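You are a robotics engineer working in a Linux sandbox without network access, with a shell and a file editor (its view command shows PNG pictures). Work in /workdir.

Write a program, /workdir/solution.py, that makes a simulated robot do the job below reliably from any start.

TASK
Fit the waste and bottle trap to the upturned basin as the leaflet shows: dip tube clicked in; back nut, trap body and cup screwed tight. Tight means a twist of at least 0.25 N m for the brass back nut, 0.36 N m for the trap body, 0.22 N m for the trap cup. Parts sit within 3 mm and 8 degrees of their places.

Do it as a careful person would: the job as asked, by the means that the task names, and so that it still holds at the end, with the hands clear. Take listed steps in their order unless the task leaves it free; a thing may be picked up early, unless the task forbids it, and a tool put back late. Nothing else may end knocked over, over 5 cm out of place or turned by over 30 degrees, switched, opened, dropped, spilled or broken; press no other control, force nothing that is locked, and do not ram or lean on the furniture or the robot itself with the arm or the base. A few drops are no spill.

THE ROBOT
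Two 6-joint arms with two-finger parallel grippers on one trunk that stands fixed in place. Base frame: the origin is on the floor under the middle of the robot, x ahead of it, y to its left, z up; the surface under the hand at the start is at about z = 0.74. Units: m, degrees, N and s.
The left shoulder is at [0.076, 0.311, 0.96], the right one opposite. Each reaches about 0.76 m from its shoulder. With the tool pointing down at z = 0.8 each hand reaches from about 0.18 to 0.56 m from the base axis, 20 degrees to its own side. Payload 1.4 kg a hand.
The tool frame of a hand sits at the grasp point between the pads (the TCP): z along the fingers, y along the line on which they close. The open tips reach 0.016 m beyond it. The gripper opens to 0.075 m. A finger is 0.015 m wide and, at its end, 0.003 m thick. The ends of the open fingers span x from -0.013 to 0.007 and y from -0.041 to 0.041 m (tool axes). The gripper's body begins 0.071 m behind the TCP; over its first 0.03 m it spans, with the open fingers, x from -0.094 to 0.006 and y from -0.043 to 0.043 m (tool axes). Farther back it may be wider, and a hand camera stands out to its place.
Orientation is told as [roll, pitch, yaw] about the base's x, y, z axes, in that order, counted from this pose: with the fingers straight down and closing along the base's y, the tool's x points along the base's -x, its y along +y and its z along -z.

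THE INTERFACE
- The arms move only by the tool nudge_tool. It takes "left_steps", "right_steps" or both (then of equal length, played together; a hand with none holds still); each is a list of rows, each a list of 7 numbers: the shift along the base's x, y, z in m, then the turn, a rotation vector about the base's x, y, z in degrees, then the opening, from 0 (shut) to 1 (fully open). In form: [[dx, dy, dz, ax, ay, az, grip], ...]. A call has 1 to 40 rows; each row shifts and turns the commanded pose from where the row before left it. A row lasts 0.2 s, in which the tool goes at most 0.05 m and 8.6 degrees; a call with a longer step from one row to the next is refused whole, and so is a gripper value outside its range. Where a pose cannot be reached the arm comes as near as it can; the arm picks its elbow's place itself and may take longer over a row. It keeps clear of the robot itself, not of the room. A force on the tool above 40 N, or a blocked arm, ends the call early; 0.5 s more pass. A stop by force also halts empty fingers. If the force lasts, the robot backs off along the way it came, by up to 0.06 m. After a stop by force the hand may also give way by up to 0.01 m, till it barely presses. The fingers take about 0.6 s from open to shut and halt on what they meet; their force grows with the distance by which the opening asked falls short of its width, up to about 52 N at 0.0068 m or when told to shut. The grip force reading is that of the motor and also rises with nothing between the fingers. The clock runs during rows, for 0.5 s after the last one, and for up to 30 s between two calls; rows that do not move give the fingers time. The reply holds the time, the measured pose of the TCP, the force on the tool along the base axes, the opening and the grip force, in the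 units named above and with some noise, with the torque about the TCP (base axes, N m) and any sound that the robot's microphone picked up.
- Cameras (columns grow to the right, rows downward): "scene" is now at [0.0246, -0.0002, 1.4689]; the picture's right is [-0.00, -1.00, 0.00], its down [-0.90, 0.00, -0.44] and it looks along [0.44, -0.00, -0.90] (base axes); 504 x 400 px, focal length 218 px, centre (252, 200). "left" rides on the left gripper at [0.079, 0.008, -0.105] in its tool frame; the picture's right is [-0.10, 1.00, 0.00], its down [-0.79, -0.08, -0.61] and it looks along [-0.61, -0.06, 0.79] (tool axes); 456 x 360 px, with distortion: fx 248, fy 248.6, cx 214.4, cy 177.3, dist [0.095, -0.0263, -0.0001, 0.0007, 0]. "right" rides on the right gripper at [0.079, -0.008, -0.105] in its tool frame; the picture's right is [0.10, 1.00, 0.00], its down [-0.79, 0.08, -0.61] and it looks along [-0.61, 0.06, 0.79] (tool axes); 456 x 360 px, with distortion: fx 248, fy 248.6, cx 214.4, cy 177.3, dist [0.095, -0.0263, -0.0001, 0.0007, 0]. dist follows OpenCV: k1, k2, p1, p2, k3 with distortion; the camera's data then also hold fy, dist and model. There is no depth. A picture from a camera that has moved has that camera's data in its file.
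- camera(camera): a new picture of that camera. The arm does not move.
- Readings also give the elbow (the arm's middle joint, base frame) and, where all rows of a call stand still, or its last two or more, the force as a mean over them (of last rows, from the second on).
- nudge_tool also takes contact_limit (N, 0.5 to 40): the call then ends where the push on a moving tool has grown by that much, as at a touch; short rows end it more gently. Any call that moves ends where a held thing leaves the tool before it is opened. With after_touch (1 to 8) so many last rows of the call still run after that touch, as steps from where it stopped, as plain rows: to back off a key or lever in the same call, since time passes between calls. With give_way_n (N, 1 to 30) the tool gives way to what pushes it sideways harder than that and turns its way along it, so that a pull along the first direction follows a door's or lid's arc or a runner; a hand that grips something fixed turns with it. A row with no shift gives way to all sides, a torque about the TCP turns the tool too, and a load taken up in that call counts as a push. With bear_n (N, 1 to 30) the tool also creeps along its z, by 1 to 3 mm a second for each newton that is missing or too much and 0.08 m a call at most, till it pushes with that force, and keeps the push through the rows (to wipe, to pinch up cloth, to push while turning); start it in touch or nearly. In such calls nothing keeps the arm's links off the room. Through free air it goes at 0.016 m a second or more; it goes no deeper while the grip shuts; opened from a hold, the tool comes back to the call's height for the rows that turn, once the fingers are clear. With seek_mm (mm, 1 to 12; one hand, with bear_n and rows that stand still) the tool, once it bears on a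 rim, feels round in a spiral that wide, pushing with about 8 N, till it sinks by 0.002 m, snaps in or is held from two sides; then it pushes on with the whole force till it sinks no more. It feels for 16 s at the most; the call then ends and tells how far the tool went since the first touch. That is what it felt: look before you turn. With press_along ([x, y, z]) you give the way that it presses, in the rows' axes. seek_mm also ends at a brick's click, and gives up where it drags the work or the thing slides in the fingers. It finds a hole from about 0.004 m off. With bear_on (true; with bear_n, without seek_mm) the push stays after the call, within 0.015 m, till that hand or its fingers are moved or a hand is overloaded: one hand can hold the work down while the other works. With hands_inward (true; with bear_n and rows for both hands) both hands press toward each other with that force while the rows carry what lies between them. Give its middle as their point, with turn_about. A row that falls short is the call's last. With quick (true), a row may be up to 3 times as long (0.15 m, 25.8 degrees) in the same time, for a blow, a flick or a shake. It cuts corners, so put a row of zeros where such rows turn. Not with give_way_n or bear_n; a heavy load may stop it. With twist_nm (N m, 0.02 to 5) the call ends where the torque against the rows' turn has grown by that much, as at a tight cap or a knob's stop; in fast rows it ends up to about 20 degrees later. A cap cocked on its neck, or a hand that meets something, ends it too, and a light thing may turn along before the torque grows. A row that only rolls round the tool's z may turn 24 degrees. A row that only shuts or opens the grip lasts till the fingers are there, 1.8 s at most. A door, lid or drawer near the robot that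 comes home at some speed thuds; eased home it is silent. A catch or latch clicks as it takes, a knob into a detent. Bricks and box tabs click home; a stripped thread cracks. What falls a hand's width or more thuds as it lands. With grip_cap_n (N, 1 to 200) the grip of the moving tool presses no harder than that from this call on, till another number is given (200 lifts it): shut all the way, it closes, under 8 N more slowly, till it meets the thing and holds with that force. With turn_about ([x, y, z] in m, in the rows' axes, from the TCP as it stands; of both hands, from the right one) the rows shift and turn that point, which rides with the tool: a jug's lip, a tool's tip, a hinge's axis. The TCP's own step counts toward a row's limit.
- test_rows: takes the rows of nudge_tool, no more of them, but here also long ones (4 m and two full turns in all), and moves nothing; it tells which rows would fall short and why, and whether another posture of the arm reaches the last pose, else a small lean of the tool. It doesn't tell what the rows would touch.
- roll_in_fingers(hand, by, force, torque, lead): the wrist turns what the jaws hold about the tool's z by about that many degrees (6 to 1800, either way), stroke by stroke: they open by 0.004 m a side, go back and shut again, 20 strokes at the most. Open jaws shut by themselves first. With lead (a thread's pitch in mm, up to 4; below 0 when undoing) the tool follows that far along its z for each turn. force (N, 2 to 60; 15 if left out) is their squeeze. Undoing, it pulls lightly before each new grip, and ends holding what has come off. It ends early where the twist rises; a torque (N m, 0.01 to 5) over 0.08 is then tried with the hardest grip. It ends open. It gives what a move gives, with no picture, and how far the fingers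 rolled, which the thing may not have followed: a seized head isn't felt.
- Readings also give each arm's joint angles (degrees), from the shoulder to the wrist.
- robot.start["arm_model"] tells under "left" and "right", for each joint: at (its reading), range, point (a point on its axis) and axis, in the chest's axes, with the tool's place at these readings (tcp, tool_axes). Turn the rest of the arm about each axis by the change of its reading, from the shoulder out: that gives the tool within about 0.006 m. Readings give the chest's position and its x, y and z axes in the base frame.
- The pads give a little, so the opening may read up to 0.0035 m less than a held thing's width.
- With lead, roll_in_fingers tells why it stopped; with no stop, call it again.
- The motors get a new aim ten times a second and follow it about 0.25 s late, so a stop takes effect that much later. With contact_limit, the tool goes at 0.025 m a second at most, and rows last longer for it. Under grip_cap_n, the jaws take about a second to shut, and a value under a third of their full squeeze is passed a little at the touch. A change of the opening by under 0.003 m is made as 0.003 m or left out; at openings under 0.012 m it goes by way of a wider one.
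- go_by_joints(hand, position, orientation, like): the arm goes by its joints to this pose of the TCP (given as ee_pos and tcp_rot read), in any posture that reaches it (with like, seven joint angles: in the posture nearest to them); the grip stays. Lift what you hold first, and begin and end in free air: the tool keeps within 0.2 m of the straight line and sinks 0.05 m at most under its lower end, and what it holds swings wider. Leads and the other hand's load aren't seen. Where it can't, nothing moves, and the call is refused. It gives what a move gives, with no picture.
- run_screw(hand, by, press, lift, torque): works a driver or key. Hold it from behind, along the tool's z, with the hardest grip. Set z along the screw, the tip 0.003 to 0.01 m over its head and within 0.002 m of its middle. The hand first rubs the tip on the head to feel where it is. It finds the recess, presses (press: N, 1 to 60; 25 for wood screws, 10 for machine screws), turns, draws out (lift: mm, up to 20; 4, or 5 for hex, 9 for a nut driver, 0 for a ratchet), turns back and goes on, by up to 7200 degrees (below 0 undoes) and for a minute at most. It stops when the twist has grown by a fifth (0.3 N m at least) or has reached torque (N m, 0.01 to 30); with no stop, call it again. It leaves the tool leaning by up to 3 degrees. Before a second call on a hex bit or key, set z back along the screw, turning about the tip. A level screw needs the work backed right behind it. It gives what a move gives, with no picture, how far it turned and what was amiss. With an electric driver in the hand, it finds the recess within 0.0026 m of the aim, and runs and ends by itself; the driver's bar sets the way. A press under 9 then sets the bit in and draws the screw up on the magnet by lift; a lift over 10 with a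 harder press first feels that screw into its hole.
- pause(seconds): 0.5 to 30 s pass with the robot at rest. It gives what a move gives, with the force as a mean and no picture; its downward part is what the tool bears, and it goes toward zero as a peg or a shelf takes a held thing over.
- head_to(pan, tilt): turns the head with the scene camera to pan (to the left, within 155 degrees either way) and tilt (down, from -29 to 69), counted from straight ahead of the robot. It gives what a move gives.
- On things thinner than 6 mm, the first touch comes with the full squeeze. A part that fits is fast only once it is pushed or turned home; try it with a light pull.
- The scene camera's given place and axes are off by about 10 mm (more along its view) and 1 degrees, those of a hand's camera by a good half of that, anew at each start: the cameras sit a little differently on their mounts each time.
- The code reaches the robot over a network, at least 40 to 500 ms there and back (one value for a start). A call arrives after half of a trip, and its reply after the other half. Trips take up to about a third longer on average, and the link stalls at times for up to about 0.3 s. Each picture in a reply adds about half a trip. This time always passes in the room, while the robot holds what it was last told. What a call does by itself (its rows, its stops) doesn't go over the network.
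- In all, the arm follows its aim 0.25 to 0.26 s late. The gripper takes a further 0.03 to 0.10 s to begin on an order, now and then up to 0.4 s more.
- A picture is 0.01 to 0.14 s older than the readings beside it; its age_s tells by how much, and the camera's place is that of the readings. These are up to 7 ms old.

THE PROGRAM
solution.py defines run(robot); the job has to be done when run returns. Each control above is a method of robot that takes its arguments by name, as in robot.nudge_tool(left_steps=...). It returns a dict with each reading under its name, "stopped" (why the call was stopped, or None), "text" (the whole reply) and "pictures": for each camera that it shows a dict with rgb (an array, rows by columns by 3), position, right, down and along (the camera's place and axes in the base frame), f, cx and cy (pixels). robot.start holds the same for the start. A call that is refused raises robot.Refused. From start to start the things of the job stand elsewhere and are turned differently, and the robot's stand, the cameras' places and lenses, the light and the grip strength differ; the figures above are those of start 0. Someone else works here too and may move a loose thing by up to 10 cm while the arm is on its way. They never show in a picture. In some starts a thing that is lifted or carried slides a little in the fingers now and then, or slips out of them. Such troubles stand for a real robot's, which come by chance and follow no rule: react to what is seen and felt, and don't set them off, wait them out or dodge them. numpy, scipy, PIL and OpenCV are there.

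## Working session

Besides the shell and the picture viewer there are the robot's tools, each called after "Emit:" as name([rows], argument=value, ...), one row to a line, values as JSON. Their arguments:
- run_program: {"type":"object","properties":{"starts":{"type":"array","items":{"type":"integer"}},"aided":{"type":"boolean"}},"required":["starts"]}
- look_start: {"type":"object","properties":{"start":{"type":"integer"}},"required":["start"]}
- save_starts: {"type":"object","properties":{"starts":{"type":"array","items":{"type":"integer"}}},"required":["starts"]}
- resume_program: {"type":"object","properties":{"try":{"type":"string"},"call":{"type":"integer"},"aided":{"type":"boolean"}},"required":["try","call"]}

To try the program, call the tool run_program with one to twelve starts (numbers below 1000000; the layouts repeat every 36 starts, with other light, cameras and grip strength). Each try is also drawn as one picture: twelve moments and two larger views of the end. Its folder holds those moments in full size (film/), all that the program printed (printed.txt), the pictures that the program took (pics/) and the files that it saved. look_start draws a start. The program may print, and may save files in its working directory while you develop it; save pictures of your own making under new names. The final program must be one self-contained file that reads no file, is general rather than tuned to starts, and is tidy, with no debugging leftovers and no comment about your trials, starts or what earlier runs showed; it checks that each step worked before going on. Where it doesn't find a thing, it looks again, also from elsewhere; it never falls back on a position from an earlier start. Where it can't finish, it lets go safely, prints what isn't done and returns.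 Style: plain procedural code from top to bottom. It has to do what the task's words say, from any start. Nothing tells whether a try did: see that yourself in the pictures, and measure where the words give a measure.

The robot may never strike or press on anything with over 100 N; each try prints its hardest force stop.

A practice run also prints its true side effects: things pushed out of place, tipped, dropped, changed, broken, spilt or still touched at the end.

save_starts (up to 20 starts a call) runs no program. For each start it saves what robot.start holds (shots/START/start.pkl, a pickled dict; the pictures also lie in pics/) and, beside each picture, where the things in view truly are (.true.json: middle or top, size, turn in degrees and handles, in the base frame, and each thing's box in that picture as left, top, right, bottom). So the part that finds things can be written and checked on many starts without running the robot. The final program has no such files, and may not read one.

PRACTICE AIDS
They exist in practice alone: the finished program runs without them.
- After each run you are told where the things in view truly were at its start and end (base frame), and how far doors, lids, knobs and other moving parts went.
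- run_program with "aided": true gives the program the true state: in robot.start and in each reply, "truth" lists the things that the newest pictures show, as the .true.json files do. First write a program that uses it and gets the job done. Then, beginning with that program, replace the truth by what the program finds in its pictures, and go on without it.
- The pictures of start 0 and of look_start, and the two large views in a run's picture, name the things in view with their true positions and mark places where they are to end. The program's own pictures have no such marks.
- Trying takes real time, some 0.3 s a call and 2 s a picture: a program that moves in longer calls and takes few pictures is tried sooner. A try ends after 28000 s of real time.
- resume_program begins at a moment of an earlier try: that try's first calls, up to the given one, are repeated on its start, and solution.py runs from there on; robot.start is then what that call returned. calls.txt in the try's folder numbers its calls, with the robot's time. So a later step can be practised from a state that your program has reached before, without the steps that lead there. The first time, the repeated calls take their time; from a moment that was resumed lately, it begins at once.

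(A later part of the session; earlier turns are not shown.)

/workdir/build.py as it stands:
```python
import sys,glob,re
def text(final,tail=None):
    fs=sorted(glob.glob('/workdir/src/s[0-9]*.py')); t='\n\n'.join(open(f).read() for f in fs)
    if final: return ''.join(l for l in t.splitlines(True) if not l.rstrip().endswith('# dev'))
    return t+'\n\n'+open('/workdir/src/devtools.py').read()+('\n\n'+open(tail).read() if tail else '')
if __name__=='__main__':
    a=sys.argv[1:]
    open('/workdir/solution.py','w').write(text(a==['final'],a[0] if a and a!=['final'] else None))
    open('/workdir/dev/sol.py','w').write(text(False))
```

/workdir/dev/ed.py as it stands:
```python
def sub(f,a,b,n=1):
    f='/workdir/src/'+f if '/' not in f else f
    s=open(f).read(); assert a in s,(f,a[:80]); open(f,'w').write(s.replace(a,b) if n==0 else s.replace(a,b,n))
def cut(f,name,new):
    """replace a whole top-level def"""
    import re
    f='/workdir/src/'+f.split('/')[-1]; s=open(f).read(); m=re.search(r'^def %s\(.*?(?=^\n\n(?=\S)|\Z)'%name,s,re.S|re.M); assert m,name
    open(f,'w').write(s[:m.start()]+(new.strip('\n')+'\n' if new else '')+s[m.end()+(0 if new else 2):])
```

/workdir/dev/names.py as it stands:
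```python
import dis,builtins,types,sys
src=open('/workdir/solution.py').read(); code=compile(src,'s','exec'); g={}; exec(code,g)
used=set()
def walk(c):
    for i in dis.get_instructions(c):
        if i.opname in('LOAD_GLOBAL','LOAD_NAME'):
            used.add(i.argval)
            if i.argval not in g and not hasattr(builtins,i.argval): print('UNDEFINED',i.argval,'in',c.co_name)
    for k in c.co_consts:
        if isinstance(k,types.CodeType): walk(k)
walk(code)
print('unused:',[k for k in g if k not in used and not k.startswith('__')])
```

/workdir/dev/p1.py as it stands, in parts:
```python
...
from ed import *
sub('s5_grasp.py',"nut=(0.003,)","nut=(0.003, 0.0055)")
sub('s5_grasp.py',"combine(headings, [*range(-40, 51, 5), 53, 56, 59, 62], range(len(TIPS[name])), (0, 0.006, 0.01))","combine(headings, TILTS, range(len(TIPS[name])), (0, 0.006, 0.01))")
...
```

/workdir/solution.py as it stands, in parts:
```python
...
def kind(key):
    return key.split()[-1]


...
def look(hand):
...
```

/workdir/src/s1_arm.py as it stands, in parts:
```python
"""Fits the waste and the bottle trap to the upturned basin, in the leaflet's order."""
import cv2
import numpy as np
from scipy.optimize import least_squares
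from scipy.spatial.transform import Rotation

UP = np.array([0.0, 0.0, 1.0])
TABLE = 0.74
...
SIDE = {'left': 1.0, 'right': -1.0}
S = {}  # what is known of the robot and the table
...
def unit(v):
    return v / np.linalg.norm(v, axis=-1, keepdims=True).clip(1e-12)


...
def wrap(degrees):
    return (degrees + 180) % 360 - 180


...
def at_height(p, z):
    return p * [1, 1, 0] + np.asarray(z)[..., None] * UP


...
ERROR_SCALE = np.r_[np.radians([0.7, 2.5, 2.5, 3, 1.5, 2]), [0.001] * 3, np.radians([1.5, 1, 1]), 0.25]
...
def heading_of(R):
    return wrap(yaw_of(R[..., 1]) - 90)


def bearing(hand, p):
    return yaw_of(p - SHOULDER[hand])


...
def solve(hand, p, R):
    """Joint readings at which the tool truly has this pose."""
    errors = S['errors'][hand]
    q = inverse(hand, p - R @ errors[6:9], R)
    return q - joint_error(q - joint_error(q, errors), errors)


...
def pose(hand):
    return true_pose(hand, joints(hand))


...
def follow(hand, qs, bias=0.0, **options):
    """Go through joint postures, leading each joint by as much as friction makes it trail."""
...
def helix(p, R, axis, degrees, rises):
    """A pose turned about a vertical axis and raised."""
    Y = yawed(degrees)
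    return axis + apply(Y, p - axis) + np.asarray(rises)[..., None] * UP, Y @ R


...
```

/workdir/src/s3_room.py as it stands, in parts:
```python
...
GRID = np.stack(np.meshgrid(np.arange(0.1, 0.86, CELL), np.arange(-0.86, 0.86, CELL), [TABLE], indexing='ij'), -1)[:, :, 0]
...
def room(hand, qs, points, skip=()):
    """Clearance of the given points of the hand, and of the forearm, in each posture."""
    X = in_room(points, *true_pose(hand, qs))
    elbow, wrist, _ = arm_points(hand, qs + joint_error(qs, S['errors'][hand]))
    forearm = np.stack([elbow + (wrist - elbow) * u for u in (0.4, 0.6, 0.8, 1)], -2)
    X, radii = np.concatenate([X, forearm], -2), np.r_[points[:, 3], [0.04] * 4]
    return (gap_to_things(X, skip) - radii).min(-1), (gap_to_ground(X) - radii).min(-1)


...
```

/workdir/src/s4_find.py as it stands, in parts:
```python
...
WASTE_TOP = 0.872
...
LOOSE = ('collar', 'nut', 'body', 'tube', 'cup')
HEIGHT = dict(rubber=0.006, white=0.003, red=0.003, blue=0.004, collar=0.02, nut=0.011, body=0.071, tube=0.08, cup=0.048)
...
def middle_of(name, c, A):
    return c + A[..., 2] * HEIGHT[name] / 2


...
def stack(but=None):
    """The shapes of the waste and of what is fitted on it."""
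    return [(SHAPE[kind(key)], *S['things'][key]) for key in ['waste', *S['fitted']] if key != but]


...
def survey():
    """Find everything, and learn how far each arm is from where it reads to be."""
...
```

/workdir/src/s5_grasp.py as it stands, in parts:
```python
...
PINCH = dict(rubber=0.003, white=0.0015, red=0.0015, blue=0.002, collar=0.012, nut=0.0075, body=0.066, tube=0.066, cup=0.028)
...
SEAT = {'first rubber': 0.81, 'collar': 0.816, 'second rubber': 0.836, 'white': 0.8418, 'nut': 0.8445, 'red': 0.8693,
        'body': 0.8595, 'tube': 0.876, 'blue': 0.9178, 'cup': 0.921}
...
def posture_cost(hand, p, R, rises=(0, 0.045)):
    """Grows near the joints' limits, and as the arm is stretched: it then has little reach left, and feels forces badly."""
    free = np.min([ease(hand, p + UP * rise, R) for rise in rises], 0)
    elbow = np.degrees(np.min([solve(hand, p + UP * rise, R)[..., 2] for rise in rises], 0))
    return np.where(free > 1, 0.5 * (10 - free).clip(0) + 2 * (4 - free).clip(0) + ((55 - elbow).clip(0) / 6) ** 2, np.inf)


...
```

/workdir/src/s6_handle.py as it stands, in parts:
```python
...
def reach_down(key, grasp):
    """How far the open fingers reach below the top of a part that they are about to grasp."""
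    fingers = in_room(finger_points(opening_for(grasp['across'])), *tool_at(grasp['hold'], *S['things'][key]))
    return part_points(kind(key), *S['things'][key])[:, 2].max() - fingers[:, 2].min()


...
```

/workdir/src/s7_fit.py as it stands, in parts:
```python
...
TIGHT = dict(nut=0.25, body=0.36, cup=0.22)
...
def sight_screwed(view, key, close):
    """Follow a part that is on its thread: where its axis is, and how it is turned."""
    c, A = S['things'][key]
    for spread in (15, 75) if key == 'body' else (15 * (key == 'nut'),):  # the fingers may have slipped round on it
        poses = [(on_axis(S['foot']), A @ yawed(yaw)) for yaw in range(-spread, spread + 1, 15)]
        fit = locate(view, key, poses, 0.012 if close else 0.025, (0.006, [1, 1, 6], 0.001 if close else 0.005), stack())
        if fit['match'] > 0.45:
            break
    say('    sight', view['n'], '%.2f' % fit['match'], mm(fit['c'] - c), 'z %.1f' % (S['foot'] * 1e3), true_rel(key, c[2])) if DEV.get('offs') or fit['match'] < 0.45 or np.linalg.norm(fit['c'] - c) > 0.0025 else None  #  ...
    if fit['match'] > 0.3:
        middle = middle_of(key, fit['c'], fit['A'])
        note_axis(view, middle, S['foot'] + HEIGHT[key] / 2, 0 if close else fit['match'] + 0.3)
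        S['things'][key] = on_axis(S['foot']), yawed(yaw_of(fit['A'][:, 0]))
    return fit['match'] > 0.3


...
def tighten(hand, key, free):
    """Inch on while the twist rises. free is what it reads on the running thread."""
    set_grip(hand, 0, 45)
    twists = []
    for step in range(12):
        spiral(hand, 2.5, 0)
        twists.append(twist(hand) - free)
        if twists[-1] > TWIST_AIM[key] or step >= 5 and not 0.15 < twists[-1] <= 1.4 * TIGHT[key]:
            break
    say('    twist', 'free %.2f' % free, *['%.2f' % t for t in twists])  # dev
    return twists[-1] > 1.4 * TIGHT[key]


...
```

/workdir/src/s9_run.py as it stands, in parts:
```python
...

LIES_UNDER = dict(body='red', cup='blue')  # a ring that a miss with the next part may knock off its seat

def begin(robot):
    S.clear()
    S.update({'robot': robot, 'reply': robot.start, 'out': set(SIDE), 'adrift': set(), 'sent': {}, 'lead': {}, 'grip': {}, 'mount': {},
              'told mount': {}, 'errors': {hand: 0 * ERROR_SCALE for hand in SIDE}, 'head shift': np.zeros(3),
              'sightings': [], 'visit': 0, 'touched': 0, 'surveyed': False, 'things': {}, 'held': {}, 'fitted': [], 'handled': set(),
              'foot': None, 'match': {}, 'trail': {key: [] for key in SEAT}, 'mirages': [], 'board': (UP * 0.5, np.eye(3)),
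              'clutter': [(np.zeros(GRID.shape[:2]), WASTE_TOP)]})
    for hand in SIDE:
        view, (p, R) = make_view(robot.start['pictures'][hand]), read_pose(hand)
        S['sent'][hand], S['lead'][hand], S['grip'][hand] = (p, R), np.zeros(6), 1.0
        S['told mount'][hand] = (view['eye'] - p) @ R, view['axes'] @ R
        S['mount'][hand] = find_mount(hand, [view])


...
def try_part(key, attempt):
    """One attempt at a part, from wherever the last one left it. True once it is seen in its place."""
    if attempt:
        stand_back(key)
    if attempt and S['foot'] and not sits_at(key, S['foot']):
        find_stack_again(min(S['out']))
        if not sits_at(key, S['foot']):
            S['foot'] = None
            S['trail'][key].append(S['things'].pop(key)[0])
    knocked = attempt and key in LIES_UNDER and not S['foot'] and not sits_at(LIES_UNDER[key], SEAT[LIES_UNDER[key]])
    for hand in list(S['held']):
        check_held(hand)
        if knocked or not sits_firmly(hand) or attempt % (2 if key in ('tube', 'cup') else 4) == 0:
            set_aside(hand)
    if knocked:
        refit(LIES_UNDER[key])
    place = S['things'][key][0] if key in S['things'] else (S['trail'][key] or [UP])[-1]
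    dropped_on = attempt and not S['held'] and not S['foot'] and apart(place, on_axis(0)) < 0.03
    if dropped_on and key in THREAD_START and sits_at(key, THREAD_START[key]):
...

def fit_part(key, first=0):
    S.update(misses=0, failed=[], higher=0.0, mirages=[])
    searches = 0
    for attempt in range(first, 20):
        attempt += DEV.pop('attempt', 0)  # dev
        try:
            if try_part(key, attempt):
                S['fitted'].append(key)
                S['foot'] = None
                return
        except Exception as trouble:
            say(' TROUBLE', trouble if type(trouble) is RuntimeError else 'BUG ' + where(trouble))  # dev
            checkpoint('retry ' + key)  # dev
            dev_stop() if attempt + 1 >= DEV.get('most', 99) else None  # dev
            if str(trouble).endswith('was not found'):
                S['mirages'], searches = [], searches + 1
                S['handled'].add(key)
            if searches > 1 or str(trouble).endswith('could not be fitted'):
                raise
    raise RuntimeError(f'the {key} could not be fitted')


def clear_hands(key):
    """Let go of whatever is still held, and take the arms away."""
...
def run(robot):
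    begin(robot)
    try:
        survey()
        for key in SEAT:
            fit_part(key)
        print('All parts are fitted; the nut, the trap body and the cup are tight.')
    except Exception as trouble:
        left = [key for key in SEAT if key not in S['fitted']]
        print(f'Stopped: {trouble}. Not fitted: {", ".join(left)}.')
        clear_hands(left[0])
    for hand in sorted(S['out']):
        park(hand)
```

```bash
cd /workdir; for n in 845 1270 1388 1432 1477 1600 1664 1754 1983 2321; do sed -n "$((n-1)),$((n+1))p" solution.py; echo --; done | cut -c1-170; sed -n '/^def reach_over(/,/^def put_down(/p' src/s6_handle.py | grep -v '# dev$'
```

```text
    """Distance from the plate that carries the arms."""
    return np.linalg.norm(np.stack([X[..., 0] - 0.166, abs(X[..., 1]) - 0.432, abs(X[..., 2] - 0.84) - 0.0185], -1).clip(0), axis=-1)

--
        rivals = [k for k in S['things'] if kind(k) in HEIGHT and (k not in S['fitted'] or kind(k) == name) and
                  np.linalg.norm((middle - middle_of(kind(k), *S['things'][k])) * [1, 1, 3 * (k not in LOOSE or k in S['fitted'])]) < 0.03]
        known = any(k in S['fitted'] or S['match'].get(k, 1) > match - 0.15 for k in rivals)
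--
    R, t = tilted(heading, tilt), np.radians(tilt) + 0 * np.asarray(heading)
    corner = 0.0066 - (PINCH[name] - tips) / 2 / abs(np.sin(t)).clip(0.01)  # a thin ring on the table meets only the tips' lower corner
    x = np.sign(t) * np.maximum(0.0055 * abs(np.sin(t)), corner)
--
    p = end + apply(rolled, rise[:, None] * UP + (length - reach)[:, None] * inward)
    return (p, rolled @ R, np.full(len(p), across), lean + 100 * flip + 1e6 * (end @ [1, 2, 0]), (roll / 15) ** 2 + abs(lean - 40) / 20 + flip / 10,
            np.tile(c, (len(p), 1)), np.tile(A, (len(p), 1, 1)))
--
    """What it costs if the camera, on its way down, has the plate, the basin or the stack between it and the part."""
    lines = [eye[:, None] + (targets - eye)[:, None] * np.linspace(0, 0.95, 40)[:, None] for eye in (eyes + UP * 0.045, eyes + UP * 0.015)]
    cost = 8.0 * (gap_to_plate(lines[0][:, :26]).min(1) < 0.008)
--
        p, R = tool_at(grasp['hold'], c, A)
        cost = cost + posture_cost(hand, p, R) + 100 * (R[:, 2, 2] + 0.5).clip(0) + 0.01 * abs(wrap(heading_of(R) - bearing(hand, p)))
        best = np.argsort(cost)[:40]
--
        sight_line = unit(c - own['eye'])  # a thin ring that is seen edge on looks the same from above and from below
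        mirrored = HEIGHT[name] < 0.007 and (new['A'][:, 2] @ sight_line) * (A[:, 2] @ sight_line) < 0 and abs(A[:, 2] @ sight_line) > 0.07
        if between and not mirrored and new['match'] > max(fit['match'] + 0.02 + 0.04 * len(steps[1:]), min(0.5, 0.28 + change)):
--
        planned = posture_cost(hand, p, R)
        hover = p + at_height(unit(at_height(R[:, 0], 0)) * np.array([0.025, 0.012, 0])[:, None], max(0.045, reach_down(key, grasp) + 0.03))
        free = np.minimum(ease(hand, hover, np.tile(R, (3, 1, 1))) / 3, gap_to_plate(hover + R @ S['mount'][hand][0]) / 0.06)
--
    R, spokes = np.tile(R, (len(p), 1, 1)), yawed(np.arange(0, 360, 30))[..., 0]
    rims = [(0.029, 0.93), (0.029, 0.9)] if 'body' in S['fitted'] else [(0.017, WASTE_TOP), (0.027, 0.85)][:1 + ('nut' in S['fitted'])]
    target = (np.vstack([on_axis(z) + r * spokes for r, z in rims]) - p[:, None]) @ R[0]
--
            back = np.linspace(0, 1, 16)[1:]
            follow(hand, solve(hand, *helix(*pose(hand), c, back * (heading - heading_of(pose(hand)[1])), (back * 0.08).clip(0, 0.02))), rest=0)
        bias = regrasp(hand, key, tilt, heading, bias)
--
def reach_over(key):
    """Plan a move and bring the hand over the part, till the part is seen where the plan took it to be."""
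    shunned = dict.fromkeys(SIDE, 0)
    for tries in range(6):
        if key not in S['things']:
            find_again(key)
        grasp, place = plan_move(key, shunned)
        if not grasp:
            doubt(key)
            raise RuntimeError(f'the {key} is out of reach')
        hand, (c, A) = grasp['hand'], grasp['part']
        shunned = {other: 10 * (other != hand) for other in SIDE}  # each hand sees the part a little elsewhere
        S['things'][key], S['visit'] = (c, A), S['visit'] + 1
        S['grip'][hand] = opening_for(grasp['across']) / OPEN
        p, R = tool_at(grasp['hold'], c, A)
        planned = posture_cost(hand, p, R)
        hover = p + at_height(unit(at_height(R[:, 0], 0)) * np.array([0.025, 0.012, 0])[:, None], max(0.045, reach_down(key, grasp) + 0.03))
        free = np.minimum(ease(hand, hover, np.tile(R, (3, 1, 1))) / 3, gap_to_plate(hover + R @ S['mount'][hand][0]) / 0.06)
        move_to(hand, hover[free.clip(None, 1).argmax()], R)
        if not sight(look(hand), key, 0.03):
            doubt(key)
        elif (apart(S['things'][key][0], c) < 0.012 and np.linalg.norm(turn_of(S['things'][key][1] @ A.T)) < 0.2 + 0.04 * tries
              and posture_cost(hand, *tool_at(grasp['hold'], *S['things'][key])) < planned + 6):
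            return grasp, place
    raise RuntimeError(f'the {key} does not stay where it is seen')


def lift_past_rails(hand, p, R):
    """The red washer is held firmly only by fingers that would also grip the rails: lift it clear of them first."""
    for rise in (0.011, 0.016, 0.021):
        go(hand, p + UP * rise, R, step=0.005)
        if squeeze(hand, squeeze_for('red'), FORCE['red']) < 0.0256:
            return
        set_grip(hand, PAST_RAILS, FORCE['red'])
    let_go(hand, 0.05)
    raise RuntimeError('the fingers keep meeting the rails')


def pick(key, grasp, stay):
    """Grasp a part and lift it; with stay, a ring that hangs on the stack is kept there."""
    hand, name, straight = grasp['hand'], kind(key), reach_down(key, grasp)
    p, R = tool_at(grasp['hold'], *S['things'][key])
    bias = stroke(hand, p + UP * max(0.015, straight + 0.005), R, p, np.clip(straight - 0.015, 0, 0.012))
    S['failed'].append(R)
    if not sight(look(hand), key, 0.01):
        lift(hand, 0.04)
        doubt(key)
        raise RuntimeError(f'the {key} is no longer under the hand')
    p, R = tool_at(grasp['hold'], *S['things'][key])
    fingers = in_room(finger_points(grasp['across']), p, R)
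    touch = min(gap_to_ground(fingers).min(), distance(SHAPE['basin'], *S['things']['basin'], fingers).min()) < 0.0015
    railed = on_rails(S['things'][key][0])
    S['handled'].add(key)
    for higher in (0, 0.0025):
        if come_to(hand, p + UP * (0.003 * touch + higher), R, p, straight, 0.6 * bias, 0.0014) > 0.004:
            lift(hand, 0.05)
            raise RuntimeError(f'the hand does not get down to the {key}')
        if touch:
            spiral(hand, 0, 0.0045 + 0.0015 * min(3, len(S['failed']) - 1 + (p[2] > RAIL_TOP + 0.03)))
        if close_on(hand, key, grasp['across'], PAST_RAILS * railed):
            break
    else:
        lift(hand, 0.05)
        raise RuntimeError(f'the fingers missed the {key}')
    _, c, A = S['held'][hand]
    S['held'][hand] = key, c + [0, grasp['hold'][0][1] - c[1], 0], A
    if stay and is_threaded(hand):
        return
    if key in THREAD_START and apart(p + R @ c, on_axis(0)) < 0.006 and is_fast(hand):
        leave_on_thread(hand, np.clip((p + R @ c - on_axis(0))[2], SEAT[key], THREAD_START[key]))
        raise RuntimeError(f'the {key} is on its thread already')
    if name == 'red' and railed:
        lift_past_rails(hand, p, R)
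    if 0.025 < apart(p + R @ c, on_axis(0)) < 0.06 and lean_of((R @ A)[:, 2]) > 20:  # it may hang on the collar's spigot
        p = p + 0.02 * unit(at_height(p + R @ c - on_axis(0), 0.02))
        go(hand, p, R, step=0.005, rest=0)
    over_stack = (TOP[key] + 0.02 - (p + R @ c)[2]) * (apart(p, on_axis(0)) < 0.05)
    go(hand, p + UP * max(0.05, over_stack), R, step=0.007)
    tipped = check_held(hand, deep=0.0015)
    if name in SQUEEZED and (tipped > 9 or S['held'][hand][1][0] > 0.008):
        set_aside(hand)
        raise RuntimeError(f'the {key} was held too loosely')
    S['failed'].pop()


def put_down(hand, c, A):
```

```bash
cd /workdir; cat > /tmp/e2.py <<'EOF'
import sys,glob,re; sys.path.insert(0,'dev')
from ed import *
sub('s3_room.py','''    return np.linalg.norm(np.stack([X[..., 0] - 0.166, abs(X[..., 1]) - 0.432, abs(X[..., 2] - 0.84) - 0.0185], -1).clip(0), axis=-1)
''','''    beyond = np.stack([X[..., 0] - 0.166, abs(X[..., 1]) - 0.432, abs(X[..., 2] - 0.84) - 0.0185], -1)
    return np.linalg.norm(beyond.clip(0), axis=-1)
''')
sub('s4_find.py','''        rivals = [k for k in S['things'] if kind(k) in HEIGHT and (k not in S['fitted'] or kind(k) == name) and
                  np.linalg.norm((middle - middle_of(kind(k), *S['things'][k])) * [1, 1, 3 * (k not in LOOSE or k in S['fitted'])]) < 0.03]
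''','''        offsets = {k: (middle - middle_of(kind(k), *S['things'][k])) * [1, 1, 3 * (k not in LOOSE or k in S['fitted'])]
                   for k in S['things'] if kind(k) in HEIGHT and (k not in S['fitted'] or kind(k) == name)}
        rivals = [k for k in offsets if np.linalg.norm(offsets[k]) < 0.03]
''')
sub('s5_grasp.py','''    corner = 0.0066 - (PINCH[name] - tips) / 2 / abs(np.sin(t)).clip(0.01)  # a thin ring on the table meets only the tips' lower corner
''','''    # a thin ring on the table meets only the tips' lower corner
    corner = 0.0066 - (PINCH[name] - tips) / 2 / abs(np.sin(t)).clip(0.01)
''')
sub('s5_grasp.py','''    return (p, rolled @ R, np.full(len(p), across), lean + 100 * flip + 1e6 * (end @ [1, 2, 0]), (roll / 15) ** 2 + abs(lean - 40) / 20 + flip / 10,
            np.tile(c, (len(p), 1)), np.tile(A, (len(p), 1, 1)))''','''    return (p, rolled @ R, np.full(len(p), across), lean + 100 * flip + 1e6 * (end @ [1, 2, 0]),
            (roll / 15) ** 2 + abs(lean - 40) / 20 + flip / 10, np.tile(c, (len(p), 1)), np.tile(A, (len(p), 1, 1)))''')
sub('s5_grasp.py','''    lines = [eye[:, None] + (targets - eye)[:, None] * np.linspace(0, 0.95, 40)[:, None] for eye in (eyes + UP * 0.045, eyes + UP * 0.015)]
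''','''    along = np.linspace(0, 0.95, 40)[:, None]
    lines = [eye[:, None] + (targets - eye)[:, None] * along for eye in (eyes + UP * 0.045, eyes + UP * 0.015)]
''')
sub('s5_grasp.py','''        cost = cost + posture_cost(hand, p, R) + 100 * (R[:, 2, 2] + 0.5).clip(0) + 0.01 * abs(wrap(heading_of(R) - bearing(hand, p)))
''','''        cost = cost + posture_cost(hand, p, R) + 100 * (R[:, 2, 2] + 0.5).clip(0)
        cost += 0.01 * abs(wrap(heading_of(R) - bearing(hand, p)))
''')
sub('s6_handle.py','''        mirrored = HEIGHT[name] < 0.007 and (new['A'][:, 2] @ sight_line) * (A[:, 2] @ sight_line) < 0 and abs(A[:, 2] @ sight_line) > 0.07
''','''        facing = A[:, 2] @ sight_line
        mirrored = HEIGHT[name] < 0.007 and (new['A'][:, 2] @ sight_line) * facing < 0 and abs(facing) > 0.07
''')
sub('s6_handle.py','''        hover = p + at_height(unit(at_height(R[:, 0], 0)) * np.array([0.025, 0.012, 0])[:, None], max(0.045, reach_down(key, grasp) + 0.03))
''','''        back = unit(at_height(R[:, 0], 0)) * np.array([0.025, 0.012, 0])[:, None]
        hover = p + at_height(back, max(0.045, reach_down(key, grasp) + 0.03))
''')
sub('s7_fit.py','''    rims = [(0.029, 0.93), (0.029, 0.9)] if 'body' in S['fitted'] else [(0.017, WASTE_TOP), (0.027, 0.85)][:1 + ('nut' in S['fitted'])]
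''','''    if 'body' in S['fitted']:
        rims = [(0.029, 0.93), (0.029, 0.9)]
    else:
        rims = [(0.017, WASTE_TOP), (0.027, 0.85)][:1 + ('nut' in S['fitted'])]
''')
sub('s7_fit.py','''            follow(hand, solve(hand, *helix(*pose(hand), c, back * (heading - heading_of(pose(hand)[1])), (back * 0.08).clip(0, 0.02))), rest=0)
''','''            way = helix(*pose(hand), c, back * (heading - heading_of(pose(hand)[1])), (back * 0.08).clip(0, 0.02))
            follow(hand, solve(hand, *way), rest=0)
''')
sub('s9_run.py','''    S.update({'robot': robot, 'reply': robot.start, 'out': set(SIDE), 'adrift': set(), 'sent': {}, 'lead': {}, 'grip': {}, 'mount': {},
              'told mount': {}, 'errors': {hand: 0 * ERROR_SCALE for hand in SIDE}, 'head shift': np.zeros(3),
              'sightings': [], 'visit': 0, 'touched': 0, 'surveyed': False, 'things': {}, 'held': {}, 'fitted': [], 'handled': set(),
              'foot': None, 'match': {}, 'trail': {key: [] for key in SEAT}, 'mirages': [], 'board': (UP * 0.5, np.eye(3)),
              'clutter': [(np.zeros(GRID.shape[:2]), WASTE_TOP)]})
''','''    S.update({'robot': robot, 'reply': robot.start, 'out': set(SIDE), 'adrift': set(), 'sent': {}, 'lead': {}, 'grip': {}})
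    S.update({'mount': {}, 'told mount': {}, 'errors': {hand: 0 * ERROR_SCALE for hand in SIDE}, 'head shift': np.zeros(3),
              'sightings': [], 'visit': 0, 'touched': 0, 'surveyed': False})
    S.update({'things': {}, 'held': {}, 'fitted': [], 'handled': set(), 'foot': None, 'match': {}, 'mirages': [],
              'trail': {key: [] for key in SEAT}, 'board': (UP * 0.5, np.eye(3)),
              'clutter': [(np.zeros(GRID.shape[:2]), WASTE_TOP)]})
''')
sub('s9_run.py','''LIES_UNDER = dict(''','''FULL_NAME = {'first rubber': 'first rubber washer', 'collar': 'overflow collar', 'second rubber': 'second rubber washer',
             'white': 'white washer', 'nut': 'back nut', 'red': 'red washer', 'body': 'trap body', 'tube': 'dip tube',
             'blue': 'blue ring', 'cup': 'trap cup'}
LIES_UNDER = dict(''')
sub('s9_run.py','''                S['foot'] = None
                return
''','''                S['foot'] = None
                print(f'The {FULL_NAME[key]} is seen in its place.')
                return
''')
sub('s9_run.py','''            if searches > 1 or str(trouble).endswith('could not be fitted'):
                raise
''','''            if searches > 2 or str(trouble).endswith('could not be fitted'):
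                raise
            print(f'Trying the {FULL_NAME[key]} again: {trouble}.')
''')
sub('s9_run.py','''{", ".join(left)}''','''{", ".join(FULL_NAME[key] for key in left)}''')
sub('s9_run.py',"All parts are fitted; the nut, the trap body and the cup are tight.","All parts are fitted; the back nut, the trap body and the cup are tight.")
sub('s9_run.py','''def fit_part(key, first=0):
''','''def fit_part(key, first=0):
    """Keep at a part till it is in its place; give up on one that three searches do not find."""
''')
sub('s7_fit.py','''    return twists[-1] > 1.4 * TIGHT[key]
''','''    tight = twists[-1] > 1.4 * TIGHT[key]
    if tight:
        print(f'The {FULL_NAME[key]} bears a twist of {twists[-1]:.2f} N m.')
    return tight
''')
sub('s1_arm.py','''"""Fits the waste and the bottle trap to the upturned basin, in the leaflet's order."""
''','''"""Fits the waste and the bottle trap to the upturned basin, in the leaflet's order.

Parts are found by matching their outlines in the pictures. The hand cameras also tell how a part lies in the fingers
and where the waste is, which makes up for the arms' errors. Each part is looked at on its seat before the next is taken.
A pose is a place and a matrix of axes: (p, R) for a tool, (c, A) for a part, with c in the middle of its foot.
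"""
''')
for f in glob.glob('src/*.py')+glob.glob('dev/t[0-9]*.py'):
    t=open(f).read(); open(f,'w').write(t.replace('true_pose','actual_pose'))
EOF
python3 /tmp/e2.py; sed -n '/^def clear_hands/,$p' src/s9_run.py; python3 build.py final; python3 dev/names.py; awk 'length>132{print FNR": "$0}' solution.py | cut -c1-200; grep -n "^SEAT" -A2 solution.py | head -4; python3 - <<'EOF'
import ast
t=ast.parse(open('/workdir/solution.py').read())
# unused locals / args
for f in [n for n in t.body if isinstance(n,ast.FunctionDef)]:
    st={n.id for n in ast.walk(f) if isinstance(n,ast.Name) and isinstance(n.ctx,ast.Store)}|{a.arg for a in f.args.args}
    ld={n.id for n in ast.walk(f) if isinstance(n,ast.Name) and isinstance(n.ctx,ast.Load)}
    u=st-ld-{'_'}
    if u: print(f.name,u)
print([ (f.name,g.name) for f in t.body if isinstance(f,ast.FunctionDef) for g in ast.walk(f) if isinstance(g,(ast.FunctionDef,ast.ClassDef)) and g is not f])
EOF
```

```text
def clear_hands(key):
    """Let go of whatever is still held, and take the arms away."""
    for step in (lambda: stand_back(key), lambda: [set_aside(hand) for hand in list(S['held'])]):
        try:
            step()
        except Exception as trouble:
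            print(f'While letting go: {trouble}.')
    for hand in sorted(S['out']):
        park(hand)


def run(robot):
    begin(robot)
    try:
        survey()
        for key in SEAT:
            fit_part(key)
        print('All parts are fitted; the back nut, the trap body and the cup are tight.')
    except Exception as trouble:
        left = [key for key in SEAT if key not in S['fitted']]
        print(f'Stopped: {trouble}. Not fitted: {", ".join(FULL_NAME[key] for key in left)}.')
        clear_hands(left[0])
    for hand in sorted(S['out']):
        park(hand)
unused: ['run']
1382:SEAT = {'first rubber': 0.81, 'collar': 0.816, 'second rubber': 0.836, 'white': 0.8418, 'nut': 0.8445, 'red': 0.8693,
1383-        'body': 0.8595, 'tube': 0.876, 'blue': 0.9178, 'cup': 0.921}
1384-TOP = dict.fromkeys(SEAT, WASTE_TOP) | dict(tube=0.93, blue=0.956, cup=0.956)
check_held {'c'}
lay_red {'c'}
sight_screwed {'c'}
[('learn', 'compare')]
```

```bash
cd /workdir; cat > /tmp/e3.py <<'EOF'
import sys,glob,re; sys.path.insert(0,'dev')
from ed import *
t=open('src/s9_run.py').read()
t=t[:t.index('def clear_hands(key):')]+'''def wind_up(step, subject):
    """One of the last steps: if it fails, the others are still taken."""
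    try:
        step(subject)
    except Exception as trouble:
        print(f'Could not {step.__name__.replace("_", " ")} ({subject}): {trouble}.')


def run(robot):
    begin(robot)
    try:
        survey()
        for key in SEAT:
            fit_part(key)
        print('All parts are fitted; the back nut, the trap body and the cup are tight.')
    except Exception as trouble:
        missing = [key for key in SEAT if key not in S['fitted']]
        print(f'Stopped: {trouble}. Not fitted: {", ".join(FULL_NAME[key] for key in missing)}.')
        wind_up(stand_back, missing[0])
        for hand in list(S['held']):
            wind_up(set_aside, hand)
    for hand in sorted(S['out']):
        wind_up(park, hand)
'''
open('src/s9_run.py','w').write(t)
EOF
python3 /tmp/e3.py; sed -n '/^def check_held(/,/^def close_on/p' src/s6_handle.py | cut -c1-200; sed -n '/^def lay_red(/,/^def centre_red/p' src/s7_fit.py | cut -c1-160; sed -n '/^def survey(/,$p' src/s4_find.py | cut -c1-160
```

```text
def check_held(hand, view=None, deep=0.0007):
    """See how the part sits in the fingers. Gives by how many degrees it has tipped in them."""
    key, c, A = S['held'][hand]
    view = view or look(hand)
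    fit = fit_held(view, hand, deep)
    tipped = angle_between(fit['A'][:, 2], A[:, 2])
    say('  held', view['n'], '%.2f' % fit['match'], mm(fit['c'] - c), 'tip %.1f w %.1f' % (tipped, width(hand) * 1e3), '' if fit['seen'] else 'unseen')  # dev
    if width(hand) < S['across'] - 0.006 and not (fit['seen'] and kind(key) in SQUEEZED):
        S['trail'][key].append(held_pose(hand)[0])
        del S['held'][hand]
        raise RuntimeError(f'the {key} slipped out of the fingers')
    if fit['seen']:
        S['held'][hand] = key, fit['c'], fit['A']
        S['trail'][key][-1:] = [held_pose(hand)[0]]
    return tipped * fit['seen']


def squeeze_for(name):
    """The opening that holds a soft ring: narrower each time it has been left behind."""
    return SQUEEZED[name] - (0.0007 if name == 'blue' else 0.0012) * np.clip(len(S['failed']) - 1, 0, 3)


def close_on(hand, key, across, least=0.0):
def lay_red(hand):
    """The red washer is laid on the waste's top, then pushed to the middle with the fingers."""
    heading = aim(hand)
    _, c, A = S['held'][hand]
    tilt = np.degrees(np.arctan2(-A[0, 2], -A[2, 2]))
    line_up(hand, heading, WASTE_TOP + tips_below(hand) + 0.004)
    spiral(hand, 0, 0.0035)
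    glance(hand, 'laid', 'red')  # dev
    let_go(hand, 0.01)
    centre_red(hand, tilt)


def centre_red(hand, tilt):
def survey():
    """Find everything, and learn how far each arm is from where it reads to be."""
    for tilt in (55, 48, 62):
        overview(tilt)
        if find_basin_and_board():
            break
    else:
        raise RuntimeError('the basin and the washer board were not found')
    map_clutter()
    places, from_head, seen = likely_places(), S['things']['waste'][0], []
    for hand in SIDE:
        for reach, side, slant in ((0.22, 0, 25), (0.15, 60, 45), (0.15, -60, 45), (0.14, 0, 50)):
            view = look_at(hand, S['things']['waste'][0], reach, side, slant)
            if view and sight_waste(view, 0.03 if hand in seen else 0.06 if seen else 0.4 * reach):
                seen.append(hand)
    if len(seen) < 2:
        raise RuntimeError('the waste was not found')
    S['surveyed'] = True
    shift = S['head shift'] = at_height(S['things']['waste'][0] - from_head, 0)
    S['head']['eye'] = S['head']['eye'] + shift
    move_board(shift)
    for place in places[:len(LOOSE) + 1]:
        missing = [key for key in LOOSE if key not in S['things']]
        view = missing and view_of(place + shift, 0.22)
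        if view:
            recognise(without_known(view), [(key, ways_to_rest(key, place + shift)) for key in missing], 0.04)
    for key in LOOSE:
        if key not in S['things']:
            find_again(key)
    map_clutter()
```

```bash
cd /workdir; python3 - <<'EOF'
import sys; sys.path.insert(0,'dev')
from ed import *
sub('s6_handle.py','''    key, c, A = S['held'][hand]
    view = view or look(hand)
''','''    key, _, A = S['held'][hand]
    c = S['held'][hand][1]  # dev
    view = view or look(hand)
''')
sub('s7_fit.py','''    _, c, A = S['held'][hand]
    tilt = np.degrees(np.arctan2(-A[0, 2], -A[2, 2]))''','''    A = S['held'][hand][2]
    tilt = np.degrees(np.arctan2(-A[0, 2], -A[2, 2]))''')
sub('s7_fit.py','''    c, A = S['things'][key]
    for spread in''','''    A = S['things'][key][1]
    c = S['things'][key][0]  # dev
    for spread in''')
EOF
python3 build.py final; python3 dev/names.py; python3 -c "import solution"; rm -rf src_bak22; cp -r src src_bak22; cp solution.py final_v1.py
```

```text
unused: ['run']
```

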